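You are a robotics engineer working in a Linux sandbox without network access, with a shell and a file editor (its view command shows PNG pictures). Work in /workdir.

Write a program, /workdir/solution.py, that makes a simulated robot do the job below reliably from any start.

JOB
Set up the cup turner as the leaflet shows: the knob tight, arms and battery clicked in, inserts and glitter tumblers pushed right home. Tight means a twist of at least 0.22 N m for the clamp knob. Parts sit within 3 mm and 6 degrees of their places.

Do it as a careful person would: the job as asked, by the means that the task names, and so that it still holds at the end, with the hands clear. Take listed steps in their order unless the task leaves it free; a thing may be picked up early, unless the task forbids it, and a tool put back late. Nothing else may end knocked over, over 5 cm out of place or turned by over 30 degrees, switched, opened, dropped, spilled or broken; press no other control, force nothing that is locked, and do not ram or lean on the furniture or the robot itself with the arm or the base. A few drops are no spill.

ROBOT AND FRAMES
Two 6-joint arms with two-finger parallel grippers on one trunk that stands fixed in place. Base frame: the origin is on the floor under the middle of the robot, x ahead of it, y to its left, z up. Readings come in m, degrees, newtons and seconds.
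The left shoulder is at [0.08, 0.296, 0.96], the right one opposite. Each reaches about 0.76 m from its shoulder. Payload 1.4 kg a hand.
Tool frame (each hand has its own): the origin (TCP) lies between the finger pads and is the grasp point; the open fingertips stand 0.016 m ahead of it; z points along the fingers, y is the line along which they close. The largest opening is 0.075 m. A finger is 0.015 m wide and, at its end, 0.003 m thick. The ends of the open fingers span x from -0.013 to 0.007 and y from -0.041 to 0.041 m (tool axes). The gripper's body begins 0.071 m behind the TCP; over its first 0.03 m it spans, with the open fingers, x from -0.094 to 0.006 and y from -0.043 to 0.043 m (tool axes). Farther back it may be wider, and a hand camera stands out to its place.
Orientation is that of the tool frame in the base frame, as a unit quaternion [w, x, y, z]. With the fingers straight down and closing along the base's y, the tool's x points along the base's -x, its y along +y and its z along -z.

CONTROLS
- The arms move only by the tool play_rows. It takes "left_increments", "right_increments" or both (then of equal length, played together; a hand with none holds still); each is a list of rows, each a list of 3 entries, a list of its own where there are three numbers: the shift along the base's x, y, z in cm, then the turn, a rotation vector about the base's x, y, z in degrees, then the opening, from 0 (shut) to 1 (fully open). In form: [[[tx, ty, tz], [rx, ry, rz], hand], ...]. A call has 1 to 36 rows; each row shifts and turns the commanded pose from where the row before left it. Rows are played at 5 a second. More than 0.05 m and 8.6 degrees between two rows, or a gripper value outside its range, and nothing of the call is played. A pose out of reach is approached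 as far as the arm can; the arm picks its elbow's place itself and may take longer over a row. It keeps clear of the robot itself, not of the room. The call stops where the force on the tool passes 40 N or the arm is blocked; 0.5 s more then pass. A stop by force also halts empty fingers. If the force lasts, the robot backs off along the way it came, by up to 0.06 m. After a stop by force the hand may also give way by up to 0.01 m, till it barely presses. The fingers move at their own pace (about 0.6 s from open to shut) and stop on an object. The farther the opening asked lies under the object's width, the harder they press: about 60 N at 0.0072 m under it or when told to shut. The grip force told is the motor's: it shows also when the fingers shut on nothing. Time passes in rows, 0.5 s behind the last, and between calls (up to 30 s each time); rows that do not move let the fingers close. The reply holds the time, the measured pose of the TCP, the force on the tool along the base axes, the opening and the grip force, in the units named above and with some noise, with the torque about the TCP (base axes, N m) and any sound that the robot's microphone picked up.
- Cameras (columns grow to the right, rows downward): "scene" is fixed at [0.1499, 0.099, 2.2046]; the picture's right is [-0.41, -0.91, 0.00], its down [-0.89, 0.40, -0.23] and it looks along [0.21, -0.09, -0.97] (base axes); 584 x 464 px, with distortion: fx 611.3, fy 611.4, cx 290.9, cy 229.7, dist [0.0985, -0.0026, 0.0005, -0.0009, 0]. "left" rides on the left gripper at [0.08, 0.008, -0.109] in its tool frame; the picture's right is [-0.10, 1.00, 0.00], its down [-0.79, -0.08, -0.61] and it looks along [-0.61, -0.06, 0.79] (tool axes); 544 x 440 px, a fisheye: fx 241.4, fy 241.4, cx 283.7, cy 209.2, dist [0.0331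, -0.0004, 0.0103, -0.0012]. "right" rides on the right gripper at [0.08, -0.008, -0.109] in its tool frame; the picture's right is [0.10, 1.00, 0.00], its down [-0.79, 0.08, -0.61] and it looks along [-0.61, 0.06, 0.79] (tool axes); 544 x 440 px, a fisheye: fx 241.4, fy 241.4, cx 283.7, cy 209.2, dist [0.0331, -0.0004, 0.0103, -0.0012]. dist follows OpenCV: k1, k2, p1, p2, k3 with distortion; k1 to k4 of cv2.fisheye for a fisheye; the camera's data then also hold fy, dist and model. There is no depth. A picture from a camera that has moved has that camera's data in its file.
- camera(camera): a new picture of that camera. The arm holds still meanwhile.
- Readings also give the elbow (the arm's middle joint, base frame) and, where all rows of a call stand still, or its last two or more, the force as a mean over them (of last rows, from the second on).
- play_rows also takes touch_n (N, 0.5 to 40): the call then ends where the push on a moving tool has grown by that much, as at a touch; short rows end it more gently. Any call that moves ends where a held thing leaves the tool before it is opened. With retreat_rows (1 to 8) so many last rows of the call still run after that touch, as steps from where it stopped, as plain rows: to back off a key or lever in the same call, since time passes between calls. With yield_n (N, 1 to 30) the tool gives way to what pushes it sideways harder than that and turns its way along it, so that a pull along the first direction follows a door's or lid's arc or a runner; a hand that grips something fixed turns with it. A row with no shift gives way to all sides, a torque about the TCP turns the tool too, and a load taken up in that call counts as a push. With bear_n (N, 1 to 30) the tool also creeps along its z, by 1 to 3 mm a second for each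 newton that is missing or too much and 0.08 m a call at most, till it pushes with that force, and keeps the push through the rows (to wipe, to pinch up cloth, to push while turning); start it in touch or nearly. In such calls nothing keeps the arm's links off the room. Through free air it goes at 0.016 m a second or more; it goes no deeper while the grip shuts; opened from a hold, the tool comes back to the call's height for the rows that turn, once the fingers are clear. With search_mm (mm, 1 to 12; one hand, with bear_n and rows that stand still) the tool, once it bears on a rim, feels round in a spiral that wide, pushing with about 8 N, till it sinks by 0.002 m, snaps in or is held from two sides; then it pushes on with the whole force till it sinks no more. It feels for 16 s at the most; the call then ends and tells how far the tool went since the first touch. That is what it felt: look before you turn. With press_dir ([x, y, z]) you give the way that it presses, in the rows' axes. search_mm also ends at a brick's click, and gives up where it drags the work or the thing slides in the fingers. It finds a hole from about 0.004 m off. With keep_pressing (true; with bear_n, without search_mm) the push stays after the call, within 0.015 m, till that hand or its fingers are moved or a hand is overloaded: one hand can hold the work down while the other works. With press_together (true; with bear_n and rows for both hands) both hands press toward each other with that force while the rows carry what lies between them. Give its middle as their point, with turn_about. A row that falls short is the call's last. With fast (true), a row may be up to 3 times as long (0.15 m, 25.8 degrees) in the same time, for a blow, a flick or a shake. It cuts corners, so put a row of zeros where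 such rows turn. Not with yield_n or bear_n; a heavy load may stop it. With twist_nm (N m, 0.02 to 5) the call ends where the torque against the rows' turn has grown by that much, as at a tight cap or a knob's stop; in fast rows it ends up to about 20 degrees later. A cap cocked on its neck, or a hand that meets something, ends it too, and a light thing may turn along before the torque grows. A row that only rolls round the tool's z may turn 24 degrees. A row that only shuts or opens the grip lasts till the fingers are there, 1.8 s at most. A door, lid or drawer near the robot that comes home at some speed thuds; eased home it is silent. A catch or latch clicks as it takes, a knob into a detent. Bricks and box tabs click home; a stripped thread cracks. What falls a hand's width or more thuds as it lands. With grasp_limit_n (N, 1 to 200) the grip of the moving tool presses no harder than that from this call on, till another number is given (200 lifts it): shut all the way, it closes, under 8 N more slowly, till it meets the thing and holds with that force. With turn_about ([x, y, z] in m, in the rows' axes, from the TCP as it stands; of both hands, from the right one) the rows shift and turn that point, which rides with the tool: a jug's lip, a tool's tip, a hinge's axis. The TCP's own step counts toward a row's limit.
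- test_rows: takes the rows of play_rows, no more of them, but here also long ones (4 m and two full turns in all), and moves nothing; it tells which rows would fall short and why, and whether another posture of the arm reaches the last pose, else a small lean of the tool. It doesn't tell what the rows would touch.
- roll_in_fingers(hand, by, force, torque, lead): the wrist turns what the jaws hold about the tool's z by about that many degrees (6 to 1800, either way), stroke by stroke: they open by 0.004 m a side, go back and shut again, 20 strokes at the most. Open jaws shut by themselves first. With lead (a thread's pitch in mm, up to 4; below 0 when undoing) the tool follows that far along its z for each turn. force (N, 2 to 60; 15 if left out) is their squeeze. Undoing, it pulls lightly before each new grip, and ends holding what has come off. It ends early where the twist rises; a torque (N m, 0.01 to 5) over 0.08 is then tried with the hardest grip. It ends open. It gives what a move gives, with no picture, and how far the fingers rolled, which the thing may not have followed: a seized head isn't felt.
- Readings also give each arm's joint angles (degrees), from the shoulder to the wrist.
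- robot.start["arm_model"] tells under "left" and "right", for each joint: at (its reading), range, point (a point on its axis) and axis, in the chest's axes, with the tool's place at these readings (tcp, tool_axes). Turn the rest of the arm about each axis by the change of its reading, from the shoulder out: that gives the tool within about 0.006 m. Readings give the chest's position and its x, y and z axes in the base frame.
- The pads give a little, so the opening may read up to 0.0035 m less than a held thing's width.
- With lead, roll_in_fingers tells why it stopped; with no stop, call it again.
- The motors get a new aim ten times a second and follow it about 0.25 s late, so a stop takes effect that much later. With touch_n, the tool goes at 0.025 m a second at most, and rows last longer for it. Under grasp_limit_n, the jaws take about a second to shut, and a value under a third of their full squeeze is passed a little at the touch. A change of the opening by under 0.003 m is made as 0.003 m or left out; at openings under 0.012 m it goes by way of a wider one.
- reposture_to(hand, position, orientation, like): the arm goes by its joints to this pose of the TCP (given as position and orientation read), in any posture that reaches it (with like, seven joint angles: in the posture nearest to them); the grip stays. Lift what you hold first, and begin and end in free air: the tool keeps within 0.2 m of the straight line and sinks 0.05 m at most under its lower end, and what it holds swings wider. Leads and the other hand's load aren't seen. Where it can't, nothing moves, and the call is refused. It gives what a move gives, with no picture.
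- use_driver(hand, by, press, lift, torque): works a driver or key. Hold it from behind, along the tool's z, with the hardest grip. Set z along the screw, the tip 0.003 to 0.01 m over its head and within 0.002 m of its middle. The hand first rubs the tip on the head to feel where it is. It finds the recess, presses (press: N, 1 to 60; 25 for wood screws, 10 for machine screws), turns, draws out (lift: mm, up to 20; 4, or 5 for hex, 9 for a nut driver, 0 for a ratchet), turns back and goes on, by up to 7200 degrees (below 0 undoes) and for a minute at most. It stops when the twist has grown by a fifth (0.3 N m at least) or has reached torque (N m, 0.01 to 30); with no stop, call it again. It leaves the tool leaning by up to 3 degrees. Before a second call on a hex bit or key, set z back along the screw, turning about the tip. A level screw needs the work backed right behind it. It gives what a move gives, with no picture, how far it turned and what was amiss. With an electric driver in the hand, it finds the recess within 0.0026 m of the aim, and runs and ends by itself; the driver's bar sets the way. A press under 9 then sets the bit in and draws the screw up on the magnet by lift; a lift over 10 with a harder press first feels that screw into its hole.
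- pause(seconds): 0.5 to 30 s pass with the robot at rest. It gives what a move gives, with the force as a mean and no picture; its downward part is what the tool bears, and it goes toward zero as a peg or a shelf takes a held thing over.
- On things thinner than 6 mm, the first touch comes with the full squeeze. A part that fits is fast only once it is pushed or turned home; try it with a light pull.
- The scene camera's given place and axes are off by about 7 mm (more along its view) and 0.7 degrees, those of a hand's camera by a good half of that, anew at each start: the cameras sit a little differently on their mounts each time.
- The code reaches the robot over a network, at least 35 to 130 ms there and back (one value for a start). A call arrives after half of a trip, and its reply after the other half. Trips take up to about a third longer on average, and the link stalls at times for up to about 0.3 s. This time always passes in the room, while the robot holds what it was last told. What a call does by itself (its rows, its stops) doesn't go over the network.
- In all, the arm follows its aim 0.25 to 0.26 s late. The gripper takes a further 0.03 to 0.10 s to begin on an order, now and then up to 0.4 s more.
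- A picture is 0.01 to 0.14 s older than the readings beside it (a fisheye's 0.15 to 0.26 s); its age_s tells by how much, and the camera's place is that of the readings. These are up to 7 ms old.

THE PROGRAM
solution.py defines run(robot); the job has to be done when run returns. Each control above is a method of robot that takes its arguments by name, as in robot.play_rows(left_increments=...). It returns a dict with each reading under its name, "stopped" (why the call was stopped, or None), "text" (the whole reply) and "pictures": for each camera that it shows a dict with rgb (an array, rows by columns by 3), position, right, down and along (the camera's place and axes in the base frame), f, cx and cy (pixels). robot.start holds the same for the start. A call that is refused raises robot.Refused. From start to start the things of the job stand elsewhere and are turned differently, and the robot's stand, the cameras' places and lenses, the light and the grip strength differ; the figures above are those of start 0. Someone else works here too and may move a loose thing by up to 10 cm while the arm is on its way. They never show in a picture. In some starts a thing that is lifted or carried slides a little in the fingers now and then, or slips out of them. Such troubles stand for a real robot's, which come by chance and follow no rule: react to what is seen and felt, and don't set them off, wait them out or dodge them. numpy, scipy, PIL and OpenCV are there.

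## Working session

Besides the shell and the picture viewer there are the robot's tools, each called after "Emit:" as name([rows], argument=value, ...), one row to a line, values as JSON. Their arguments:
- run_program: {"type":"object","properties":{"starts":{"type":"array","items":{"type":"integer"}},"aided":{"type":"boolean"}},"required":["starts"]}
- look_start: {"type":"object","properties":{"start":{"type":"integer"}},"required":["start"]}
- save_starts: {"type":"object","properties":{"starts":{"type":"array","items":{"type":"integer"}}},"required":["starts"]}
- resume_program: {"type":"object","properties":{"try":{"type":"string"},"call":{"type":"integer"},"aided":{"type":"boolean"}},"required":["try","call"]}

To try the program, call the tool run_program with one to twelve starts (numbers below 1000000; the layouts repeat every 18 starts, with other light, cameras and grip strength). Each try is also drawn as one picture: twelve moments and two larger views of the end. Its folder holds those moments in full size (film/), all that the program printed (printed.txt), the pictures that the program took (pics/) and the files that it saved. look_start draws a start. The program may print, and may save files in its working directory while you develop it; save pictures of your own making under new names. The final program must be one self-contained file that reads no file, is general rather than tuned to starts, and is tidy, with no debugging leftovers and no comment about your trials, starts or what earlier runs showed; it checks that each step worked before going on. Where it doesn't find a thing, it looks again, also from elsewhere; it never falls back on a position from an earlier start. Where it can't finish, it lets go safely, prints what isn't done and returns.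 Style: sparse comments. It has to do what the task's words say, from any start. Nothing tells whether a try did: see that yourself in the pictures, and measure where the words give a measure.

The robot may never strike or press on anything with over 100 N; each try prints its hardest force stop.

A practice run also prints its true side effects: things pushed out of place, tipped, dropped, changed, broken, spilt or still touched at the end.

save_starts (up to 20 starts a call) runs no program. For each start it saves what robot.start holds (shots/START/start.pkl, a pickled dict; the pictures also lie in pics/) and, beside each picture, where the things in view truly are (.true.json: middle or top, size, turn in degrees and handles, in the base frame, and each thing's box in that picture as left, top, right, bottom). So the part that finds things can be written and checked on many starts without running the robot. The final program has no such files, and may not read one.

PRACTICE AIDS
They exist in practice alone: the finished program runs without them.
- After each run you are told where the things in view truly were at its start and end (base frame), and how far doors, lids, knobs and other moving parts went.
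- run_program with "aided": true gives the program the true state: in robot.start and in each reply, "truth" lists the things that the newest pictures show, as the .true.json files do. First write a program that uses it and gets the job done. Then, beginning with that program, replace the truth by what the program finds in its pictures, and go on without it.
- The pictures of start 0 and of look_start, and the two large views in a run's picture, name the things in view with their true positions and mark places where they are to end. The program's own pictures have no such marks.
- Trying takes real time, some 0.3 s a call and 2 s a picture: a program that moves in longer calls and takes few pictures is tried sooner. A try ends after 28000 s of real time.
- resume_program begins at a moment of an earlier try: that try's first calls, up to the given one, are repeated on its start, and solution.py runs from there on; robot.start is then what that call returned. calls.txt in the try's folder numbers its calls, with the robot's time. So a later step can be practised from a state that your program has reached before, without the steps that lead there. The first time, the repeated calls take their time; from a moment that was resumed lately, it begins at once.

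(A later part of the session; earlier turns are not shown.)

```bash
cd /workdir && cat dev/p4a_world.py dev/p4b_survey.py dev/p4c_find.py
```

```text
# ---------------------------------------------------------------- the work place

ASIDES = [np.zeros(3)] + [apply(turn(EZ, a), (far, 0, 0.01)) for far in (0.02, 0.05) for a in (180, 135, 225, 90, 270, 45, 315, 0)]


def clearance(points, parts, most=0.03):
    """The least distance from the parts of each set of points (n, m, 3), up to most."""
    least = np.full(len(points), most)
    flat = points.reshape(-1, 3)
    low, high = flat.min(0) - most, flat.max(0) + most
    for part in parts:
        T = part.T
        corners = apply(T, part.shape.corners)
        a, b = corners.min(0), corners.max(0)
        if (a < high).all() and (b > low).all():
            near = np.nonzero(((flat > a - most) & (flat < b + most)).all(1))[0]
            if len(near):
                np.minimum.at(least, near // points.shape[1], part.shape.distance(apply(inv(T), flat[near])))
    return least


def swept(poses, points):
    poses = np.asarray(poses)
    return points @ np.swapaxes(poses[:, :3, :3], 1, 2) + poses[:, None, :3, 3]


def line(A, B, step=0.015):
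    distance, angle = gap(A, B)
    n = int(max(distance / step, angle / 6)) + 1
    return [blend(A, B, (k + 1) / n) for k in range(n)]


def resting(T, mm, degrees, tilt=0.15):
    """The spread of a thing that lies on something."""
    return spread((mm, mm, 0.15 + 0.6 * tilt), (tilt, tilt, degrees), level(T))


class World:
    """What the program believes about the table, kept up to date by the hands' pictures."""

    def __init__(self, robot):
        self.link = Link(robot)
        self.hands = [Hand(self.link, side) for side in ("left", "right")]
        self.board, self.base = None, None
        self.fixtures, self.parts = [], []

    def set_board(self, T):
        self.board = new_part("board", T)
        self.fixtures = [self.board] + [new_part(kind, np.eye(4), self.board) for kind in ("table", "leaflet", "wall")]

    def other(self, hand):
        return self.hands[1 - self.hands.index(hand)]

    def lying(self, but=()):
        return [part for part in self.parts if not isinstance(part.parent, Hand) and part not in but]

    def obstacles(self, hand, but=()):
        return self.fixtures + self.lying(but) + self.other(hand).bulk()

    def group(self, part):
        return [part] + [child for child in self.parts if child.parent is part]

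    def look(self, hand, *sought):
        return self.register(hand.picture(), *sought)

    def register(self, view, *sought):
        """Fit the hand, the parts and what it holds to a picture; sought parts may be further off."""
        hand = view.hand
        hand.place(view)
        if hand.held:
            view.own.append(new_part(hand.held.kind, inv(hand.mount) @ hand.held.local, view))
        scene = self.scenery(hand)
        doubt = adjoint(inv(hand.mount)) @ hand.calibration.doubt(view.read)
        free = {view: (view.local, doubt), **{part: (part.local, part.slack) for part in self.lying()}}
        unsure = [member for part in sought if norm(part.slack[:3]) > 4 * MM for member in self.group(part)]
        for scale in (1, 2.5):
            view.local = free[view][0]
            if locate(view, view, [self.board] + self.lying(unsure), scene, doubt * scale) > 0.4:
                free[view] = free[view][0], doubt * scale
                break
        for part in sought:
            locate(view, part, self.group(part), scene, part.slack)
        edges = Edges(view, [self.board] + self.lying(), scene, 4)
        counts = dict(zip(edges.parts, np.bincount(edges.who, minlength=len(edges.parts))))
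        free = {thing: prior for thing, prior in free.items()
                if thing is view or thing in sought or sum(counts[p] for p in self.group(thing)) >= 10}
        cover = adjust([edges], free, (2.0, 1.4, 1.0, 1.0))
        view.quality = edges.quality()
        view.seen = {part: (counts[part], edges.quality(edges.who == k)) for k, part in enumerate(edges.parts)}
        for thing, (prior, _) in free.items():
            if view.quality < 0.28 or thing is not view and view.seen[thing][1] < 0.25:
                thing.local = prior
            elif thing is view:
                carry = adjoint(hand.mount)
                hand.calibration.learn(view.read, view.T @ inv(hand.mount), carry @ cover[view] @ carry.T)
            else:
                floor = resting(thing.T, 0.4, 0.3, 0.03) if thing.parent is None else spread(0.15, 0.2)
                thing.slack = np.linalg.cholesky(cover[thing] + floor @ floor.T)
        hand.update()
        if hand.held:
            rider = view.own[-1]
            view.held_quality = locate(view, rider, [rider], scene, hand.held.slack)
            hand.held.local = hand.mount @ rider.local
        return view

    def scenery(self, hand):
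        return self.fixtures[:2] + self.lying() + self.other(hand).bulk()

    def raised(self, hand, T, height):
        """T brought up to that height, and drawn towards the shoulder if need be."""
        T = moved(T, max(0, height - T[2, 3]) * EZ)
        inward = unit((hand.linkage.points[0] - T[:3, 3]) * (1, 1, 0))
        options = np.array([moved(T, inward * 0.015 * k) for k in range(12)])
        return options[np.argmax(hand.reaches(options) > 2)]

    def route(self, hand, goal, margin=0.02):
        """A free way to the goal: up, across, down."""
        start, points, obstacles = hand.T, hand.skin(), self.obstacles(hand)
        ends = clearance(swept([start, goal], points), obstacles) - 1.5 * MM

        def free(path):
            path = np.array(path)
            away = [norm(path[:, :3, 3] - T[:3, 3], axis=1) for T in (start, goal)]
            needed = np.minimum(margin, np.minimum(ends[0] + 0.08 * away[0], ends[1] + 0.08 * away[1]))
            q, room = hand.linkage.inverse(path)
            if room.min() <= 0 or np.abs(np.diff(q, axis=0, prepend=q[:1])).max() > 20 * DEG:
                return False
            return (clearance(swept(path, points), obstacles) > needed).all()

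        def way_up(T, height):
            if T[2, 3] >= height:
                return [T]
            for aside in ASIDES:
                bend = moved(T, aside)
                path = [T] + line(T, bend)[:len(aside.nonzero()[0]) * 9] + line(bend, self.raised(hand, bend, height))
                if free(path):
                    return path
            return None

        def swing(qa, qb):
            n = int(np.abs(qb - qa).max() / (3 * DEG)) + 2
            return list(hand.linkage.forward(qa + np.outer(np.arange(1, n + 1) / n, qb - qa))[0])

        def candidates():
            pairs, rng = [], np.random.default_rng(0)
            for height in np.r_[0, np.arange(0.82, 1.07, 0.03)]:
                up = way_up(start, height)
                down = up and way_up(goal, height)
                if down:
                    pairs.append((up, down, hand.linkage.inverse(np.array([up[-1], down[-1]]))[0]))
                    yield up, swing(*pairs[-1][2]), down
                    yield up, line(up[-1], down[-1]), down
            for k in range(60 * bool(pairs)):
                up, down, (qa, qb) = pairs[rng.integers(len(pairs))]
                via = qa + rng.uniform(size=6) * (qb - qa) + rng.normal(size=6) * (5 + k / 3) * DEG
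                yield up, swing(qa, via) + swing(via, qb), down

        for up, across, down in candidates():
            path = up[1:] + across[:-1] + down[::-1]
            if free(across) and hand.may(path):
                return path
        return None

    def travel(self, hand, goal, speed=0.04):
        path = self.route(hand, goal)
        if path is None:
            raise Trouble("no free way for the %s hand" % hand.side)
        reply = hand.go(*path, speed=speed)
        if reply["stopped"] or gap(hand.T, goal)[0] > 0.025:
            raise Trouble("the %s hand was held up on its way" % hand.side)

    def park(self, hand):
        sign = np.sign(hand.linkage.points[0][1])
        y = np.clip(self.board.T[1, 3] + sign * 0.46, -0.42, 0.48)
        goal = pose((0.26, y, 1.0)) @ turn(EY, -10) @ DOWN
        if gap(hand.T, goal)[0] > 0.03:
            self.travel(hand, goal)

def find_board(views):
    """The pose at which a rectangle of the board's size is bluest against a band round it."""
    step, top = 0.008, TABLE_LEVEL + BOARD_THICKNESS * MM
    x, y = np.meshgrid(np.arange(0.05, 0.85, step), np.arange(-0.8, 0.8, step), indexing="ij")
    grid = np.stack([x, y, np.full_like(x, top)], -1)
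    total, count = np.zeros_like(x), np.ones_like(x)
    for view in views:
        uv, eye = view.project(grid), view.T[:3, 3]
        seen = view.inside(uv) & np.isinf(cast(view.own, eye, unit(grid - eye).reshape(-1, 3))[0]).reshape(x.shape)
        colour = np.log(view.sample(uv) + 0.05)
        total += seen * np.clip(colour[..., 2] - colour[..., 0], -0.4, 0.4)
        count += seen
    best = []
    for yaw in np.arange(-30, 30.1, 1.0):
        patch = np.stack(np.meshgrid(np.arange(-40, 41), np.arange(-70, 71), [0], indexing="ij"), -1)[:, :, 0] * step
        out = (np.abs(apply(turn(EZ, -yaw), patch)[..., :2]) - np.array(BOARD_SIZE) * MM / 2).max(-1)
        kernel = np.clip(-out / step, -1, 1) * (np.abs(out) < 0.04)
        score = cv2.filter2D(total / count, -1, kernel / np.abs(kernel).sum(), borderType=cv2.BORDER_CONSTANT)
        best.append((score.max(), tuple(grid.reshape(-1, 3)[score.argmax()]), yaw))
    score, at, yaw = max(best)
    return pose(at) @ turn(EZ, yaw), score


def calibrate(world, views):
    """Set the board, and both hands against it, from their first pictures."""
    for hand in world.hands:
        hand.find_mount([view for view in views if view.hand is hand])
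    for view in views:
        view.hand.place(view)
    world.set_board(find_board(views)[0])
    for hand in world.hands:
        own, trials = [view for view in views if view.hand is hand], []
        for first in range(len(own)):
            hand.calibration = Calibration(hand.linkage)
            trials.append((sum(world.register(view).quality for view in own[first:] + own[:first]), hand.calibration))
        hand.calibration = max(trials, key=lambda trial: trial[0])[1]
    drift = np.mean([hand.calibration.state[Calibration.ROOM] for hand in world.hands], 0) * (1, 1, 0, 0, 0, 1)
    world.board.T = pose(Calibration.PIVOT) @ exp6(-drift) @ pose(-Calibration.PIVOT) @ world.board.T
    for hand in world.hands:
        hand.calibration.state[Calibration.ROOM] -= drift
    for view in views:
        world.register(view)

# ---------------------------------------------------------------- finding parts

SIDES = [np.eye(4), turn(EX, 90), turn(EX, -90), turn(EY, 90), turn(EY, -90), turn(EX, 180)]
ALIKE = {"bar": [A @ B for A in turns(EZ, 180) for B in turns(EY, 180)], "knob": turns(EZ, 60), "pan": turns(EZ, 180),
         "arm": turns(EX, 90), "insert": [A @ B for A in turns(EZ, 180) for B in turns(EX, 5)],
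         "red": turns(EX, 5), "blue": turns(EX, 5), "rest": turns(EZ, 180)}


def likest(kind, T, other):
    """Of the poses that look the same as T, the one turned most like the other."""
    return max((T @ S for S in ALIKE.get(kind, [np.eye(4)])), key=lambda U: np.trace(U[:3, :3].T @ other[:3, :3]))


class Evidence:
    """What a picture shows that the known things don't explain."""

    def __init__(self, view, scene):
        self.view, self.eye = view, view.T[:3, 3]
        h, w = view.smooth.shape[:2]
        uv = np.stack(np.meshgrid(np.arange(0.5, w, 2), np.arange(0.5, h, 2)), -1)
        self.rays = view.rays(uv).reshape(-1, 3)
        self.depth, _, self.material, _ = cast(scene + view.own, self.eye, self.rays)
        self.depth[~view.inside(uv).ravel()] = 0
        self.size = uv.shape[:2]
        colour = view.sample(uv).reshape(-1, 3)
        board = colour[(self.material == MATERIAL["board"]) & (self.depth > 0)]
        board = np.median(board, 0) if len(board) > 100 else ALBEDO[MATERIAL["board"]]
        mix = np.array([(1 / 3, 1 / 3, 1 / 3), (1, -1, 0), (0, -1, 1)], np.float32)
        self.tint = np.log((view.smooth + 0.08) / (board + 0.08)) @ mix.T
        self.explain()

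    def misfit(self, tint, material):
        return 0.5 * (((tint - TINT[material]) / TINT_SPREAD[material]) ** 2).sum(-1)

    def explain(self):
        material = self.material.reshape(self.size).repeat(2, 0).repeat(2, 1)
        near = [np.roll(material, d, axis) for d in (-2, 2) for axis in (0, 1)]
        self.explained = np.minimum(np.min([self.misfit(self.tint, m) for m in near], 0), 5)

    def add(self, part):
        depth, _, material, _ = cast([part], self.eye, self.rays)
        nearer = depth < self.depth
        self.depth[nearer], self.material[nearer] = depth[nearer], material[nearer]
        self.explain()

    def gain(self, points, materials):
        """How much better (-1 to 1) the picture is explained with these materials there, and where that is seen."""
        uv = np.rint(self.view.project(points)).astype(int)
        u, v = (np.clip(uv[..., k], 0, self.tint.shape[1 - k] - 1) for k in (0, 1))
        seen = norm(points - self.eye, axis=-1) < self.depth.reshape(self.size)[v // 2, u // 2] + 4 * MM
        return np.clip((self.explained[v, u] - self.misfit(self.tint[v, u], materials)) / 3, -1, 1), seen

    def weigh(self, kind, poses):
        """For a part at each pose: the gain summed over its outline, and the size of that outline."""
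        points, normals, materials = PATCHES[kind]
        points = swept(poses, points)
        to = self.eye - points
        size = (normals @ np.swapaxes(poses[:, :3, :3], 1, 2) * to).sum(-1) / norm(to, axis=-1) ** 3
        pick = np.nonzero(size > 0)
        gain, seen = self.gain(points[pick], materials[pick[1]])
        return [np.bincount(pick[0], size[pick] * seen * g, len(poses)) for g in (gain, 1)]


class Relief:
    """The height of what lies on the table."""

    STEP, CORNER, SIZE = 0.003, np.array([0.05, -0.75]), (270, 500)

    def __init__(self, parts):
        self.grid = np.stack(np.meshgrid(*map(np.arange, self.SIZE), indexing="ij"), -1) * self.STEP + self.CORNER
        eye = np.array([0.45, 0, 300.0])
        rays = unit(np.c_[self.grid.reshape(-1, 2), np.full(np.prod(self.SIZE), TABLE_LEVEL)] - eye)
        height = np.maximum(eye[2] + cast(parts, eye, rays)[0] * rays[:, 2], TABLE_LEVEL - 0.1)
        self.height = cv2.erode(height.reshape(self.SIZE), np.ones((2, 2)))

    def at(self, points):
        cell = np.clip(((points[..., :2] - self.CORNER) / self.STEP + 1).astype(int), 0, np.array(self.SIZE) - 1)
        return self.height[cell[..., 0], cell[..., 1]]

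    def lowest(self, kind, poses):
        """The height at which a part comes to lie in each of these poses."""
        points = swept(poses, np.vstack([SHAPES[kind].corners, PATCHES[kind][0][::3]]))
        return poses[:, 2, 3] + (self.at(points) - points[..., 2]).max(1)


class Finder:
    """Looks for parts in some pictures, by their colours first and then by their edges."""

    def __init__(self, world, views, lost=()):
        self.world, self.lost = world, list(lost)
        self.evidence = [Evidence(view, self.scene(view)) for view in views]

    def scene(self, view):
        return [p for p in self.world.scenery(view.hand) + self.world.fixtures[2:3] if p not in self.lost]

    def add(self, part):
        for evidence in self.evidence:
            evidence.add(part)

    def peaks(self, kind, relief, near, count=3):
        material, size = np.bincount(PATCHES[kind][2]).argmax(), np.ptp(SHAPES[kind].corners, axis=0)
        grid = relief.grid[::2, ::2]
        ground = relief.height[::2, ::2]
        total = np.zeros_like(ground)
        for share in (0.5, 0.9):
            gain, seen = map(np.array, zip(*(e.gain(np.dstack([grid, ground + share * np.median(size) / 2 + share * size.min() / 2]), material)
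                                             for e in self.evidence)))
            total += (gain * seen).sum(0) / (seen.sum(0) + 1)
        total = cv2.GaussianBlur(total, (0, 0), np.sqrt(np.prod(np.sort(size)[1:])) / 5 / (2 * relief.STEP))
        total[ground < TABLE_LEVEL - 0.01] = -9
        if near is not None:
            total -= 2 * (norm(grid - near[:2], axis=-1) / 0.2) ** 4
        found = []
        for _ in range(count):
            k = np.unravel_index(total.argmax(), total.shape)
            found.append(np.r_[grid[k], ground[k]])
            total[norm(grid - grid[k], axis=-1) < 0.5 * size.max() + 0.015] = -9
        return found

    def climb(self, kind, relief, evidence, poses, rounds, keep):
        """Shake the poses into the ones that explain the pictures best."""
        rng, size = np.random.default_rng(0), SHAPES[kind].radius
        tilts = kind not in ("base", "rest")

        def merit(poses):
            floor = relief.lowest(kind, poses)
            poses[:, 2, 3] = np.clip(poses[:, 2, 3], floor, floor + 0.012 * tilts)
            gain, outline = np.sum([e.weigh(kind, poses) for e in evidence], 0)
            return gain - outline.mean() * 4 * (poses[:, 2, 3] - floor + 0.7 * (poses[:, 2, 3] - TABLE_LEVEL))

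        poses[:, 2, 3] = 0
        value = merit(poses)
        for k in range(rounds):
            poses = poses[np.argsort(-value)[:max(int(keep * 0.8 ** k), 6)]]
            scale = 0.75 ** k * rng.uniform(0.2, 1, (len(poses), 14, 1))
            scale[:, 0] = 0
            shifts, turned = (rng.normal(size=(len(poses), 14, 3)) * scale * s for s in (0.25 * size, (0.2 * tilts, 0.2 * tilts, 0.3)))
            tried = pose(poses[:, None, :3, 3] + shifts,
                         Rotation.from_rotvec(turned.reshape(-1, 3)).as_matrix().reshape(-1, 14, 3, 3) @ poses[:, None, :3, :3])
            values = merit(tried.reshape(-1, 4, 4)).reshape(-1, 14)
            poses, value = tried[np.arange(len(poses)), values.argmax(1)], values.max(1)
        return poses[np.argsort(-value)]

    def judge(self, kind, T, evidence, relief):
        """Fit the edges of a part at about T; gives the pose and how well it is borne out (about 1 if right)."""
        part, tilt = new_part(kind, T), 0.1 if kind in ("base", "rest") else 4.0
        prior = {part: (T, spread((3, 3, 0.5 * tilt), (tilt, tilt, 6), level(T)))}
        scenes = [self.scene(e.view) + [part] for e in evidence]
        for reach, widths in ((6, (4, 3, 2)), (4, (1.8, 1.3, 1, 1))):
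            edge_sets = [Edges(e.view, [part], scene, reach) for e, scene in zip(evidence, scenes)]
            adjust(edge_sets, prior, widths)
        counts = [edges.count for edges in edge_sets]
        quality = np.dot([edges.quality() for edges in edge_sets], counts) / (sum(counts) + 10)
        gain, outline = np.sum([e.weigh(kind, part.T[None]) for e in evidence], 0)[:, 0]
        return part.T, quality + gain / (outline + 1e-3), gain

    def find(self, kind, near=None, before=np.eye(4)):
        """The likeliest pose of such a part, and its merit; before is how it stood when last seen."""
        relief = Relief(self.world.fixtures[:2] + [p for p in self.world.lying(self.lost) if kind not in ("base", "rest")])
        sides = SIDES[:1] if kind in ("base", "rest") else SIDES
        turned = np.array([Y @ S for S in sides for Y in turns(EZ, 20)])
        found = []
        for peak in self.peaks(kind, relief, near):
            outlines = [e.weigh(kind, pose(peak + 0.02 * EZ)[None])[1][0] for e in self.evidence]
            evidence = [self.evidence[k] for k in np.argsort(outlines)[::-1][:4]]
            poses = self.climb(kind, relief, evidence, pose(peak, turned[:, :3, :3]), 3, 40)
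            gain, outline = np.sum([e.weigh(kind, poses[:1]) for e in evidence], 0)[:, 0]
            if gain > 0:
                found.append((gain / (outline + 1e-3), evidence, poses))
        judged = []
        for share, evidence, poses in found:
            if share > max(f[0] for f in found) - 0.25:
                poses = self.climb(kind, relief, evidence, poses, 9, 24)
                judged += [self.judge(kind, T, evidence, relief) for T in poses[:5]]
        if not judged:
            return before, 0.0
        T, merit, _ = max(judged, key=lambda j: j[1])
        return likest(kind, T, before), merit
```

```bash
cd /workdir && cat dev/p5_grasp.py dev/p6a_seats.py dev/p6b_push.py dev/p7_job.py
```

```text
# ---------------------------------------------------------------- grasps

PAD_AHEAD = 10.0
HOVER = 0.05


def round_pinches(places, width, step=15):
    return [((x, 0, 0), T[:3, 1], width, cost) for x, cost in places for T in turns(EX, step, 180)]


# Point between the pads, closing axis, width (mm) and how little it is liked.
PINCHES = {
    "base": [((BLOCK_X, POST_Y, 80), axis, 14, 0) for axis in (EX, EY)],
    "motor": [((0, 0, 12), EY, 46, 0), ((0, 0, 22), EY, 46, 0.5), ((0, 0, 24), EX, 49.6, 1.0)],
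    "bar": [((0, y, z), EX, 27.4, abs(y) / 40 + (z - 4) / 3) for y in (-50, -25, 0, 25, 50) for z in (4, 6)],
    "knob": [((0, 0, 4), T[:3, 1], 29.4, 0) for T in turns(EZ, 60, 180)]
    + [((0, 0, 5), T[:3, 0], 33.5, 1.5) for T in turns(EZ, 60, 180)],
    "pan": [((x, 0, 2), EY, 58, abs(x) / 50) for x in (-25, 0, 25)]
    + [((x, 0, 6), EX, 2, 2.5) for x in (-51, 51)],
    "arm": [((39, 0, 0), axis, 24, 0) for axis in (EY, EZ)] + round_pinches([(15, 1.5)], 15.8),
    "insert": round_pinches([(-6, 0)], 50),
    "red": round_pinches([(-15, 0)], 56.2),
    "blue": round_pinches([(-15, 0)], 56.2),
    "battery": [((0, 0, 9), EY, 30, 0), ((0, -4, 7), EX, 44, 0.3), ((0, -4, 0), EZ, 42, 0.6)],
}
SYMMETRIES = {"motor": [np.eye(4)], "bar": turns(EZ, 180), "knob": turns(EZ, 15), "pan": turns(EZ, 180),
              "arm": turns(EX, 90), "insert": turns(EX, 15), "red": turns(EX, 15), "blue": turns(EX, 15),
              "battery": [np.eye(4)]}
STANCES = {"motor": [shift(z=31)], "bar": [shift(z=5)], "knob": [shift(z=10.5)], "pan": [shift(z=8.5)],
           "arm": [shift(z=12)], "battery": [shift(z=21), shift(z=15) @ turn(EX, -90)],
           "insert": [shift(z=26) @ turn(EY, a) for a in (-90, 90)],
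           "red": [shift(z=50) @ turn(EY, -90)], "blue": [shift(z=50) @ turn(EY, -90)]}


class Grasps:
    """All the ways to take one kind of part: the tool's poses in the part's frame."""

    def __init__(self, kind):
        found = []
        for point, axis, width, cost in PINCHES[kind]:
            first = unit(np.cross(axis, EX if abs(axis[0]) < 0.01 else EZ))
            for y in (axis, -axis):
                start = pose(np.array(point) * MM, np.c_[np.cross(y, first), y, first])
                found += [(start @ T @ shift(z=-PAD_AHEAD), width * MM, cost) for T in turns(EY, 10)]
        T, width, cost = map(np.array, zip(*found))
        free = clearance(swept(T, BODY_SKIN), [new_part(kind, np.eye(4))]) > 6 * MM
        self.T, self.width, self.cost = T[free], width[free], cost[free]

    def costs(self, hand, T):
        """How awkward each grasp is for this hand with the part at T; inf where it can't be had."""
        tools = T @ self.T
        tilt = np.arccos(np.clip(-tools[:, 2, 2], -1, 1)) / DEG
        cost = np.full(len(tools), np.inf)
        k = np.nonzero(tilt < 66)[0]
        above = tools[k] + pose(HOVER * EZ) - np.eye(4)
        room = np.minimum(hand.reaches(tools[k]), hand.reaches(above) + 3)
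        awkward = ((tilt[k] - 20) / 40) ** 2 + 8 / np.maximum(room, 1) + 2 * tools[k, 2, 1] ** 2 + self.cost[k] / 2
        cost[k] = np.where(room > 4, awkward, np.inf)
        return cost


class Place:
    """A pose for a part, and the straight way that it is moved to get there."""

    def __init__(self, T, way=-EZ, run=0.0, final=False):
        self.T, self.way, self.run, self.final = T, way, run, final


class Move:
    """One lift of a part: the hand, its grasp, where it goes, and the room beside the fingers at both ends."""

    def __init__(self, hand, grasp, width, place, gaps):
        self.hand, self.grasp, self.width, self.place, self.gaps = hand, grasp, width, place, gaps


class Planner:
    LIFT_COST = 5.0

    def __init__(self, world):
        self.world = world
        self.grasps = {kind: Grasps(kind) for kind in PINCHES}

    def finger_room(self, part, place, grasp, width, gaps=(8, 5, 3)):
        """How far (m) the fingers can open to each side there, or 0 if the hand doesn't fit."""
        obstacles = self.world.fixtures + self.world.lying([part])
        tool = place.T @ grasp
        poses = [moved(tool, EZ * h) for h in (0, 0.015, 0.03, HOVER)]
        poses += [moved(tool, -place.way * s) for s in np.arange(place.run, 0, -0.015)]
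        if clearance(swept(poses, BODY_SKIN), obstacles).min() < 7 * MM:
            return 0
        for side in np.array(gaps) * MM:
            fingers = swept(poses, finger_skin(min(width + 2 * side, FULL_WIDTH)))
            if clearance(fingers, obstacles[:2]).min() > 1.2 * MM and clearance(fingers, obstacles[2:]).min() > 2.5 * MM:
                return side
        return 0

    def spots(self, part, count=8, keep_out=()):
        """Free places on the board, far from other things and from each other."""
        grid = np.array([(x, y, 6) for x in range(-135, 136, 30) for y in range(-360, 361, 30)]) * MM
        grid = apply(self.world.board.T, grid)
        others = np.vstack([apply(p.T, SKINS[p.kind]) for p in self.world.lying([part]) + list(keep_out)])
        room = cKDTree(others[:, :2]).query(grid[:, :2])[0]
        merit = np.minimum(room, 0.09) - 0.1 * np.abs(grid[:, 0] - 0.36) - 0.03 * np.abs(grid[:, 1])
        found = []
        for k in np.argsort(-merit):
            if room[k] > 0.03 and len(found) < count and all(norm(grid[k] - p) > 0.07 for p in found):
                found.append(grid[k])
        return [p - 6 * MM * EZ for p in found]

    def stops(self, part, keep_out=()):
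        """Places where the part could be put down."""
        poses = [pose(p) @ yaw @ stance for p in self.spots(part, keep_out=keep_out)
                 for yaw in turns(EZ, 15) for stance in STANCES[part.kind]]
        points = swept(poses, SKINS[part.kind][::3])
        free = clearance(points, self.world.lying([part]) + list(keep_out)) > 0.014
        on_board = (np.abs(apply(inv(self.world.board.T), points)[..., :2]) < np.array(BOARD_SIZE) * MM / 2).all((1, 2))
        return [Place(T) for T, ok in zip(poses, free & on_board) if ok]

    def chain(self, part, places, hands, lifts, last_hands):
        """The cheapest series of at most that many lifts from where the part lies to a final place."""
        grasps = self.grasps[part.kind]
        places = [Place(part.T)] + places
        cost = np.array([np.r_[tuple(grasps.costs(hand, place.T) + (hand not in last_hands and place.final) * 1e3
                                     for hand in hands)] for place in places])
        final = np.array([place.final for place in places])
        rooms, n = {}, len(grasps.T)
        for _ in range(2500):
            to_go, choices = np.where(final, 0.0, np.inf), []
            for _ in range(lifts):
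                arrive = cost + to_go[:, None]
                total = cost + arrive.min(0) + self.LIFT_COST
                choices.append((total.argmin(1), arrive.argmin(0)))
                to_go = np.where(final, 0.0, total.min(1))
            if to_go[0] > 500:
                break
            here, moves = 0, []
            for best, target in reversed(choices):
                g, there = best[here], target[best[here]]
                grasp, width = grasps.T[g % n], grasps.width[g % n]
                for end in (here, there):
                    if (end, g % n) not in rooms:
                        rooms[end, g % n] = self.finger_room(part, places[end], grasp, width)
                        cost[end, g % n::n] += 0.008 / rooms[end, g % n] - 1 if rooms[end, g % n] else np.inf
                gaps = rooms[here, g % n], rooms[there, g % n]
                if not min(gaps):
                    break
                moves.append(Move(hands[g // n], grasp, width, places[there], gaps))
                if final[there]:
                    return to_go[0], moves
                here = there
        return np.inf, []

    def next_move(self, part, goals, last_hands=None):
        hands = self.world.hands
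        cost, moves = self.chain(part, goals, hands, 1, last_hands or hands)
        if cost > 2 * self.LIFT_COST + 2:
            cost, moves = self.chain(part, goals + self.stops(part), hands, 4, last_hands or hands)
        if not moves:
            raise Trouble("no way to take the " + part.kind)
        self.last = cost, moves
        return moves[0]

# ---------------------------------------------------------------- where the parts belong

SHAFT_Z = POCKET_FLOOR + 40
ARM_X = -15.2
INSERT_X = ARM_X - 2.6 - 26
TUMBLER_X = INSERT_X - 26 - 4 + 50


class Seat:
    """A part's place in the base's frame, the way it goes in, over what length (mm), and the seat it hangs on."""

    def __init__(self, kind, at, way, engaged, on=None):
        self.kind, self.local, self.way, self.engaged, self.on = kind, shift(*at), way, engaged * MM, on
        self.part = None

    def pose(self, base):
        if self.on is None:
            return base.T @ self.local
        same = min(SYMMETRIES[self.on.kind], key=lambda S: gap(self.on.part.local @ S, self.on.local)[1])
        return self.on.part.T @ same @ inv(self.on.local) @ self.local

    def direction(self, base):
        return self.pose(base)[:3, :3] @ self.way

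    def places(self, base):
        T, way = self.pose(base), self.direction(base)
        return [Place(T @ same, way, self.engaged + 0.012, True) for same in SYMMETRIES[self.kind]]


def seats():
    """The leaflet's steps 2 to 9, in order."""
    motors = [Seat("motor", (BLOCK_X, y, POCKET_FLOOR + 31), -EZ, 14) for y in STATIONS]
    clamp = [Seat("bar", (BLOCK_X, POST_Y, POCKET_FLOOR + 67), -EZ, 8), Seat("knob", (BLOCK_X, POST_Y, 114.5), -EZ, 14)]
    pans = [Seat("pan", (PAN_X, y, PLATE_TOP + 8.5), -EZ, 2) for y in STATIONS]
    arms = [Seat("arm", (ARM_X, y, SHAFT_Z), EX, 17, on) for y, on in zip(STATIONS, motors)]
    inserts = [Seat("insert", (INSERT_X, y, SHAFT_Z), EX, 50, on) for y, on in zip(STATIONS, arms)]
    tumblers = [Seat(kind, (TUMBLER_X, y, SHAFT_Z), EX, 96, on) for kind, y, on in zip(("red", "blue"), STATIONS, inserts)]
    return motors + clamp + pans + arms + inserts + tumblers + [Seat("battery", (*DOCK, PLATE_TOP + 21), -EZ, 12)]

# ---------------------------------------------------------------- pushing

TIPS = 0.008
TIP_SKIN = np.vstack([finger_skin(TIPS), BODY_SKIN])


def pointing(point, yaw, tilt, roll=0):
    """The tool's pose with its fingertips at that point."""
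    return pose(point) @ turn(EZ, yaw) @ turn(EY, -tilt) @ DOWN @ turn(EZ, roll) @ shift(z=-16)


def touching(T, way):
    """T set back so that the foremost corner of the fingers lies where their middle tip was."""
    corners = apply(T, TIP_SKIN[TIP_SKIN[:, 2] > 0.015])
    return moved(T, -way * ((corners - apply(T, (0, 0, 0.016))) @ way).max())


class Push:
    """A straight push from where the hand is. The command is bent so that the force doesn't tilt the soft wrist."""

    def __init__(self, hand, way, point):
        self.hand, self.way, self.point = hand, way, point
        self.rest, self.origin = hand.aim, hand.T[:3, 3]
        self.give = (hand.strained(hand.aim, way, point) - hand.aim)[:3, 3] @ way
        self.depth, self.force, self.going = 0.0, 0.0, 1.0

    def aim(self, depth, force, also=0):
        at = self.way * depth
        return self.hand.strained(moved(self.rest, at), self.way * force + also, self.point + at)

    def play(self, depth, force, brace=None, speed=0.004):
        beside = brace and (brace.hand, brace.aim(brace.depth, brace.force, -0.4 * force * self.way))
        reply = self.hand.play(self.hand.rows_along([self.aim(depth, force)], speed), beside=beside)
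        if reply["stopped"]:
            raise Trouble("a push was stopped: " + reply["stopped"])
        return reply

    def advance(self, step, brace=None):
        """Go a step further, or push the harder by what it falls short."""
        reply = self.play(self.depth + self.going * step, self.force + (1 - self.going) * step / self.give, brace)
        gained = (self.hand.T[:3, 3] - self.origin) @ self.way - self.depth
        self.depth += gained
        self.force += (step - gained) / self.give
        self.going = float(np.clip(gained / step, 0, 1))
        return reply

    def ease(self, brace=None, back=0.0):
        self.play(self.depth - back, 0, brace, 0.008)
        self.force = 0.0


def plan_press(world, part, tail, run):
    """Poses for one hand to push on a part's tail and for the other to hold the clamp bar down, near that line."""
    base, way = world.base.T, world.base.T[:3, 0]
    obstacles = world.fixtures + world.lying()
    shank = TIP_SKIN[TIP_SKIN[:, 2] < 0.008]
    station = apply(inv(base), tail)[1] / MM
    spots = [(BLOCK_X + 4, POST_Y + s * y, POCKET_FLOOR + 72) for s in (1, -1) for y in (32, 48, 64)]
    best = (np.inf,)
    for pusher in world.hands:
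        helper = world.other(pusher)
        holds = [(touching(pointing(apply(base, np.array(p) * MM), yaw, tilt, roll), -EZ), abs(p[1] - station) / 40 + tilt / 40)
                 for p in spots for yaw in range(-90, 91, 15) for tilt in (0, 15, 30, 45) for roll in (-30, 0, 30)]
        H, hold_cost = map(np.array, zip(*holds))
        room = np.minimum(helper.reaches(H), helper.reaches(H + pose(0.02 * EZ) - np.eye(4)))
        H, hold_cost = H[room > 10], (hold_cost + 10 / np.maximum(room, 1))[room > 10]
        if not len(H):
            continue
        hold_cost[clearance(swept(H, shank), obstacles) < 4 * MM] = np.inf
        pushes = [(touching(pointing(tail, heading(way) + yaw, tilt, roll), way), abs(yaw) / 60 + abs(tilt - 50) / 20 + abs(roll) / 60)
                  for yaw in range(-60, 61, 15) for tilt in (45, 52, 60) for roll in (-30, 0, 30)]
        P, push_cost = map(np.array, zip(*pushes))
        stroke = [P + pose(way * s) - np.eye(4) for s in (-0.012, run + 0.004)]
        room = np.minimum(*map(pusher.reaches, stroke))
        push_cost += np.where(room > 12, 10 / np.maximum(room, 1), np.inf)
        push_cost[clearance(swept(P, shank), [part]) < 0.5 * MM] = np.inf
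        for poses in stroke:
            push_cost[clearance(swept(poses, TIP_SKIN), [p for p in obstacles if p.kind not in AXLE or
                                                        abs(p.local[1, 3] / MM - station) > 20 or p.parent is None]) < 5 * MM] = np.inf
        for k in np.argsort(push_cost)[:6]:
            bulk = [p for poses in stroke for p in gripper_parts(poses[k], TIPS) + [new_part("wrist", poses[k])]]
            room = np.minimum(clearance(swept(H, TIP_SKIN), bulk, 0.05), apart(helper.balls(H), pusher.balls(stroke[1][k])))
            cost = push_cost[k] + np.where(room > 0.022, hold_cost - 20 * room, np.inf)
            if cost.min() < best[0]:
                best = cost.min(), pusher, P[k], H[cost.argmin()]
    if not np.isfinite(best[0]):
        raise Trouble("no way to push the %s home" % part.kind)
    return best[1:]


AXLE = ("arm", "insert", "red", "blue")

# ---------------------------------------------------------------- the job

class Job:
    def __init__(self, world):
        self.world, self.planner, self.seats = world, Planner(world), seats()

    def take(self, part, move):
        world, hand = self.world, move.hand
        world.park(world.other(hand))
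        hand.opening = min((move.width + 2 * move.gaps[0]) / FULL_WIDTH, 1.0)
        world.travel(hand, moved(part.T @ move.grasp, HOVER * EZ))
        part.slack = resting(part.T, 2.0, 2.0, 0.5 if abs(part.T[2, :3]).max() > 0.999 else 2.5)
        world.look(hand, part)
        hand.creep(part.T @ move.grasp, -EZ, (35, 22, 12))
        world.look(hand, part)
        hand.creep(part.T @ move.grasp, -EZ, (5, 1.5, 0))
        hand.jaws(0)
        part.attach(hand)
        hand.held, hand.held_width = part, hand.width
        part.slack = spread((1.5, 1.5, 1.5), (2, 3, 2), inv(part.local))
        hand.step(HOVER * EZ, speed=0.015)
        world.look(hand)

    def release(self, hand, gap, parent=None):
        part = hand.held
        hand.jaws(hand.width + 2 * gap + 1 * MM)
        part.attach(parent)
        hand.held = None
        hand.step(HOVER * EZ, speed=0.012)

    def put(self, move):
        world, hand, part = self.world, move.hand, move.hand.held
        world.travel(hand, moved(move.place.T @ inv(part.local), 0.03 * EZ))
        world.look(hand)
        hand.go(moved(move.place.T @ inv(part.local), 0.005 * EZ), speed=0.012)
        hand.shift_to(moved(move.place.T @ inv(part.local), -0.002 * EZ), speed=0.003)
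        self.release(hand, move.gaps[1])
        part.T, part.slack = move.place.T, resting(move.place.T, 2.5, 3)
        world.look(hand, part)

    def fetch(self, part, seat):
        while True:
            move = self.planner.next_move(part, seat.places(self.world.base))
            LOG('MOVE', part.kind, self.planner.last[0], [(m.hand.side, m.width, m.gaps) for m in self.planner.last[1]])
            self.take(part, move)
            if move.place.final:
                return move
            self.put(move)

    def line_up(self, hand, seat, aim):
        """Bring the held part to aim (given in its seat's frame), looking on the way."""
        world, part = self.world, hand.held
        way = seat.direction(world.base)

        def tool():
            return seat.pose(world.base) @ aim @ inv(part.local)

        world.travel(hand, moved(tool(), -0.016 * way))
        sought = [world.base] + ([seat.on.part] if seat.on else [])
        world.base.slack = resting(world.base.T, 1.0, 0.5, 0.05)
        world.look(hand, *sought)
        hand.creep(tool(), way, (12, 9, 6.5))
        world.look(hand, *sought)
        hand.creep(tool(), way, (4.5, 3, 1.5, 0))

    def offset(self, hand, seat, same):
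        return inv(seat.pose(self.world.base) @ same) @ hand.held.T

    def corner_in(self, hand, seat, same, size):
        """Dip one corner into the pocket, draw it into the pocket's corner and stand the part up there."""
        part, base = hand.held, self.world.base
        toward = -np.sign((inv(seat.pose(base)) @ hand.T)[:3, 2] * (1, 1, 0) + (1e-3, 1e-3, 0))
        toward = np.array([1, -np.sign(seat.local[1, 3] - POST_Y * MM), 0])
        corner = pose((toward - EZ) * size / 2 * MM)

        def tipped(degrees, inside, depth):
            lean = turn(np.cross(EZ, toward), degrees)
            return pose((seat.engaged - depth * MM) * EZ - toward * inside * MM) @ corner @ lean @ inv(corner) @ same

        self.line_up(hand, seat, tipped(6, 2, -2))
        LOG('OFF', P6(inv(tipped(6, 2, -2)) @ same @ self.offset(hand, seat, same)))
        start = hand.aim @ inv(hand.read)
        path = [tipped(6, 2, 5), tipped(6, -3.5, 5), tipped(3, -3.5, 5), tipped(0, -3, 6), tipped(0, -1.5, 9), tipped(0, 0, 12)]
        aims = [start @ hand.calibration.reading(seat.pose(base) @ T @ inv(part.local)) for T in path]
        for a in aims:
            hand.play(hand.rows_along([a], 0.003))
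            LOG('OFF', P6(self.offset(hand, seat, same)))
```

```bash
cd /workdir && cat dev/lab.py dev/truth.py dev/load.py dev/dbg.py dev/mk.sh dev/show.py tmp/v4.py tmp/e16.py
```

```text
import pickle,time,sys
_f=open('log.txt','w')
np.set_printoptions(precision=1,suppress=True,linewidth=200)
def LOG(*a): print(*a,file=_f,flush=True)
def P6(T): return '[%s|%s]'%(' '.join('%.1f'%v for v in T[:3,3]*1e3),' '.join('%.1f'%v for v in rotvec(T)/DEG))
def render(view,parts,scene,sc=2):
    im=cv2.resize((view.smooth[...,::-1]*255).astype(np.uint8),None,fx=sc,fy=sc,interpolation=cv2.INTER_CUBIC)
    e=Edges(view,parts,scene,4)
    if e.count:
        off,w=e.match(np.zeros(e.count),1.0)
        for (u,v),ww in zip(e.uv,w/np.maximum(e.weight,1e-6)):
            cv2.circle(im,(int(((u+.5)*sc-.5)*8),int(((v+.5)*sc-.5)*8)),6,(0,255,0) if ww>0.25 else (0,0,255),-1,cv2.LINE_AA,3)
    return np.ascontiguousarray(im[::-1,::-1])
_call=Link.call;_n=[0];_t=[0]
def call(self,name,**a):
    r=_call(self,name,**a);_n[0]+=1
    if name not in('camera','test_rows'):
        h=a.get('hand') or next((k[:-11] for k in a if 'incr' in k),'left')
        o={k:(np.round(v,2).tolist() if not isinstance(v,(bool,str)) else v) for k,v in a.items() if 'incr' not in k}
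        txt=r.get('text','')
        extra={k:v for k,v in r.items() if not k.startswith(("stopped","stops so far","the left tool","the right tool")) and k not in('text','truth','pictures','t','stopped','chest position','chest axes') and not k.startswith(('left_','right_','left j','right j'))}
        if h+'_position' in r:LOG('  #%d t%.0f'%(_n[0],r['t']),name[:4],h[0],len(a.get(h+'_increments',[])),o or '',np.array(r[h+'_position'])*1e3,'F',np.array(r[h+'_ft_force']),'M',r[h+'_torque'],'w%.1f g%.0f'%(r[h+'_width']*1e3,r[h+'_grip_force']),r['stopped'] or '',extra or '')
        if set(o)&{'bear_n','twist_nm','by'} or r['stopped']:LOG('     TEXT',[l for l in txt.split('\n') if not l.startswith(('left_','right_','chest','stops so','t:','left j','right j'))])
    if name=='test_rows' and 'fall short' in r['text']:
        _t[0]+=1
        if _t[0]%20==1:LOG('  test #%d'%_n[0],r['text'][r['text'].find('(row'):][:70])
    if r.get('truth'):self.truth=r['truth']
    return r
Link.call=call
_look=World.look
def look(self,hand,*sought):
    t0=time.process_time();before=hand.T;g=hand.held.local if hand.held else None;old={p:p.T for p in sought}
    view=_look(self,hand,*sought)
    LOG(' look #%d'%_n[0],hand.side,'q%.2f'%view.quality,'corr',P6(inv(before)@hand.T),' '.join('%s:%d/%.2f'%(p.kind,*v) for p,v in view.seen.items() if v[0]>=10),'cpu%.1f'%(time.process_time()-t0))
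    for p in sought:LOG('   sought',p.kind,'moved',P6(inv(old[p])@p.T))
    if g is not None:LOG('   held q%.2f'%view.held_quality,'moved',P6(inv(g)@hand.held.local))
    cv2.imwrite('v%03d.jpg'%_n[0],render(view,[self.board]+self.lying()+view.own[:2]+view.own[3:],self.fixtures[:2]+self.lying()),[1,88])
    return view
World.look=look
def aided_world(robot):
    w=World(robot);seen={}
    def add(tr):
        for t in tr:seen.setdefault((t['name'],tuple(t['centre'])),t)
    add(robot.start['truth'])
    for hand in w.hands:
        views=[]
        T=pose((0.26,0.3*np.sign(hand.linkage.points[0][1]),1.0))@turn(EY,-15)@DOWN
        hand.go(T)
        for width in (0.075,0.045):
            hand.jaws(width,rest=2);views.append(hand.picture());add(w.link.truth)
        hand.find_mount(views);LOG('mount',hand.side,P6(inv(hand.told_mount)@hand.mount))
    add(w.link.call('camera',camera='scene')['truth'])
    for kind,T in truth_list(seen.values()):
        if kind=='board':w.set_board(T)
        else:
            p=new_part(kind,T);p.slack=resting(T,1.0,1.0);w.parts.append(p)
    w.base=[p for p in w.parts if p.kind=='base'][0]
    LOG([p.kind for p in w.parts],w.board is not None)
    return w
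def tool(p,yaw,tilt): return pose(p)@turn(EZ,yaw)@turn(EY,-tilt)@DOWN
def checkpoint(job,tag='',**extra):
    l=job.world.link;r,last=l.robot,l.last;l.robot=None;l.last={k:v for k,v in last.items() if k!='pictures'}
    import io
    class Pk(pickle.Pickler):
        def persistent_id(s,o):
            if isinstance(o,type) and o.__name__ in globals() and globals()[o.__name__] is o and o.__module__==Job.__module__:return 'c'+o.__name__
            if isinstance(o,Shape):return 's'+[k for k,v in SHAPES.items() if v is o][0]
            if isinstance(o,Planner):return 'p'
    with open('ck_%d.pkl'%_n[0],'wb') as f:Pk(f).dump((job,_n[0],extra))
    l.robot,l.last=r,last;LOG('CHECKPOINT',_n[0],tag)
def restore(robot,path):
    class Up(pickle.Unpickler):
        def persistent_load(s,i):return None if i=='p' else globals()[i[1:]] if i[0]=='c' else SHAPES[i[1:]]
    job,_n[0],extra=Up(open(path,'rb')).load();job.world.link.robot=robot;job.planner=Planner(job.world)
    return job,extra
def TRUTH(w,*names):
    tr=w.link.call('camera',camera='scene')['truth'];b=[t for t in tr if t['name']=='turner base']
    B=truth_list(b)[0][1] if b else w.base.T
    LOG('TRUTH base',b and (b[0]['centre'],b[0]['yaw'],b[0]['tilt']),[(t['name'][-6:],apply(inv(B),t['centre'])*1e3,t['yaw'],t['tilt']) for t in tr if any(n in t['name'] for n in names) and abs(apply(inv(B),t['centre'])[1])<0.12])
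def nearest(w,seat):
    c=[p for p in w.parts if p.kind==seat.kind and p.parent is None]
    return min(c,key=lambda p:-(inv(w.board.T)@p.T)[1,3]*np.sign(seat.local[1,3]))

def truth_list(things):
    """(kind, T) from truth entries; tilted things only roughly."""
    out=[]
    for t in things:
        c=np.array(t['centre']);n=t['name'];Y=turn(EZ,t['yaw']+90)
        if n=='turner base':out.append(('base',pose([c[0],c[1],0.748])@Y))
        elif n=='work board':out.append(('board',pose([c[0],c[1],0.748])@Y))
        elif n=='cup rest':out.append(('rest',pose([c[0],c[1],0.748])@Y))
        elif n=='turner motor':out.append(('motor',pose(c)@Y@shift(9.1)))
        elif n=='turner arm':out.append(('arm',pose(c)@Y))
        elif n=='cup insert':out.append(('insert',pose(c)@Y))
        elif n=='glitter tumbler':out.append(('blue' if c[1]>0.1 else 'red',pose(c)@Y))
        elif n=='clamp bar':out.append(('bar',pose(c)@Y))
        elif n=='drip pan':out.append(('pan',pose(c)@Y))
        elif n=='clamp knob':out.append(('knob',pose(c)@Y@turn(EY,t['tilt'])))
        elif n=='battery pack':out.append(('battery',pose(c)@turn(EZ,t['yaw']+BY)@turn(EX,-90)))
    return out
BY=-90
import os,glob
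os.environ['OMP_NUM_THREADS']='1';os.environ['OPENBLAS_NUM_THREADS']='1'
for _f in sorted(glob.glob('/workdir/dev/p[0-9]*.py'))+['/workdir/dev/truth.py','/workdir/dev/dbg.py']:
    exec(compile(open(_f).read(),_f,'exec'))
import pickle,json,glob,os,sys,time
sys.path.insert(0,'/workdir/dev')
from mont import mont
def start_truth(i):
    th={}
    for c in ['scene','left','right']:
        for t in json.load(open(f'/workdir/shots/{i%18}/pics/000_{c}.true.json'))['things']:
            th.setdefault((t['name'],tuple(t['centre'])),t)
    return list(th.values())
def tool_pose(rep,h):
    q=rep[h+'_orientation'];return pose(rep[h+'_position'],Rotation.from_quat([q[1],q[2],q[3],q[0]]).as_matrix())
def draw(view,parts,scene,sc=3,crop=None,flip=True):
    im=cv2.resize((view.smooth[...,::-1]*255).astype(np.uint8),None,fx=sc,fy=sc,interpolation=cv2.INTER_CUBIC)
    e=Edges(view,parts,scene,4)
    if e.count:
        off,w=e.match(np.zeros(e.count),1.0)
        for (u,v),ww in zip(e.uv,w/e.weight):
            cv2.circle(im,(int(((u+.5)*sc-.5)*8),int(((v+.5)*sc-.5)*8)),9 if sc>=3 else 6,(0,255,0) if ww>0.25 else (0,0,255),-1,cv2.LINE_AA,3)
    if crop:im=im[int(crop[1]*sc):int(crop[3]*sc),int(crop[0]*sc):int(crop[2]*sc)]
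    return np.ascontiguousarray(im[::-1,::-1]) if flip else im
def mount_of(i,h):
    s=pickle.load(open(f'/workdir/shots/{i}/start.pkl','rb'))
    return inv(tool_pose(s,h))@camera_pose(s['pictures'][h])
class FakeRobot:
    def __init__(s,i): s.start=pickle.load(open(f'/workdir/shots/{i}/start.pkl','rb'))
def fake_world(i):
    w=World(FakeRobot(i));tl=truth_list(start_truth(i));B=[T for k,T in tl if k=='board']
    if B:B=B[0]
    else:
        a=[T for k,T in tl if k=='arm'];B=pose(np.mean([T[:3,3] for T in a],0)*(1,1,0)+(0,0,.748),a[0][:3,:3])@shift(73)
    w.set_board(B)
    w.parts=[new_part(k,T) for k,T in tl if k not in('board','rest')]+[new_part('rest',B@shift(-18,y)) for y in(278,-278)]
    w.base=[p for p in w.parts if p.kind=='base'][0]
    for h in w.hands:
        sign=np.sign(h.linkage.points[0][1]);y=np.clip(B[1,3]+sign*0.46,-0.42,0.48);h.T=pose((0.26,y,1.0))@turn(EY,-10)@DOWN
    return w
def describe(T):
    z=T[:3,2];return 't%d/y%d'%(np.degrees(np.arccos(-z[2])),heading(-T[:3,0]))
Hand.may=lambda s,p:True
SURV=[108,111,113,114,115,116,117,118,119,121,122,125]
class Rec:
    def __init__(s,k):s.D,s.start=pickle.load(open(f'/workdir/runs/027_start{k}/D.pkl','rb'))
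    def camera(s,camera):return {'pictures':{camera:s.cur}}
def recorded(k):
    r=Rec(k);w=World(r);views=[];th={}
    for side,rd,pic,tr in r.D:
        h=w.hands[side=='right'];w.link.last=rd;h.update();r.cur=pic;views.append(h.picture())
        for t in tr:th.setdefault((t['name'],tuple(np.round(t['centre'],2))),t)
    for h,sg in zip(w.hands,(1,-1)):
        w.link.last=r.D[0 if sg>0 else 5][1];h.update();h.update=lambda:None
    return w,views,list(th.values())
#!/bin/bash
cat "$@" > /workdir/solution.py
import sys,re
f=sys.argv[1];a=int(sys.argv[2]) if len(sys.argv)>2 else 0;b=int(sys.argv[3]) if len(sys.argv)>3 else 10**6
lvl=int(sys.argv[4]) if len(sys.argv)>4 else 0
n=0;pend=None
for l in open(f if f.endswith('txt') else f+'/log.txt'):
    m=re.search(r'#(\d+)',l)
    if m:n=int(m.group(1))
    if a<=n<=b:
        l=l.rstrip()
        l=re.sub(r'; the commanded pose (is now the measured one|now lies on the row.s line, as far along as the tool got)','',l).replace('the force on the tool changed by as much as was asked','TOUCH').replace('np.float64','').replace('array','')
        if l.startswith('     TEXT'):
            l=re.sub(r",? ?['\"]stopped in row[^\]]*",'',l)
            if l.endswith('[]'):continue
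        if l.startswith(' look') and lvl<2:l=re.sub(r' (board|rest):\S+','',l);l=re.sub(r' \w+:\d+/0\.(4[5-9]|[5-9]\d)','',l);l=re.sub(r' \w+:\d\d?/\S+| cpu\S+','',l)
        if l.startswith('  #') and lvl<2 and 'twist' not in l:l=re.sub(r' M \[[^\]]*\]','',l)
        l=re.sub(r' +',' ',l)[:420]
        if lvl==0:
            if l.startswith((' look',' sought',' held')):continue
            if l.startswith(' #') and '{' not in l and 'stopped' not in l:pend=l;continue
            if l.startswith('OFF') and pend:l=l+'  <'+re.sub(r' t\d+ play . \d+ \[[^\]]*\]','',pend);pend=None
        print(l)
exec(open('/workdir/dev/load.py').read())
np.set_printoptions(precision=2,suppress=True,linewidth=200)
NM={'base':'turner base','motor':'turner motor','red':'glitter tumbler','blue':'glitter tumbler','insert':'cup insert','pan':'drip pan','battery':'battery pack','rest':'cup rest','bar':'clamp bar','arm':'turner arm','knob':'clamp knob'}
for k in map(int,sys.argv[1:]):
    w,views,th=recorded(k);t0=time.time();tl=truth_list(th);B=[T for kk,T in tl if kk=='board'][0]
    calibrate(w,views);F=Finder(w,views);out=[]
    for kind in 'base red blue insert insert pan pan battery rest rest motor motor bar arm arm knob'.split():
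        T,m=F.find(kind);p=new_part(kind,T);p.slack=resting(T,1.5,2,2);w.parts.append(p);F.add(p)
        if kind=='base':
            p.slack=resting(T,2,1)
            for v in views:w.register(v)
            F=Finder(w,views)
        U=B@inv(w.board.T)@p.T;G=min([T for kk,T in tl if kk==kind],key=lambda G:gap(G,U)[0]);d,a=gap(likest(kind,U,G),G)
        out.append('%s %.2f'%(kind[:3],m)+(' !%.0f/%.0f'%(d*1e3,a) if d>.003 or a>4 else ''))
    print(k,'|'.join(out),'%.0fs'%(time.time()-t0),flush=True)
    cv2.imwrite(f'tmp/s{k}.png',np.hstack([draw(views[j],w.parts,w.scenery(views[j].hand),2) for j in(1,6)]))

OUTLOOKS=[(0.27,0.38,1.0,-15,20),(0.30,0.12,0.99,-35,22),(0.40,0.12,0.96,5,12),(0.42,0.33,0.95,-45,10),(0.32,0.33,0.93,15,18)]
def run(robot):
    w=World(robot);D=[]
    def at(h,x,y,z,yaw,tilt):
        sg=np.sign(h.linkage.points[0][1]);return pose((x,0.05+sg*y,z))@turn(EZ,sg*yaw)@turn(EY,-tilt)@DOWN
    for h in w.hands:h.go(at(h,*OUTLOOKS[0]))
    for h in w.hands:
        for k,o in enumerate(OUTLOOKS):
            h.opening=(1.0,0.6)[k%2];h.go(at(h,*o),rest=2,speed=0.04)
            r=w.link.call('camera',camera=h.side);D.append((h.side,{k:v for k,v in w.link.last.items() if k not in('pictures','truth')},r['pictures'][h.side],r['truth']))
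        h.go(at(h,*OUTLOOKS[0]))
    pickle.dump((D,dict(robot.start)),open('D.pkl','wb'))
```

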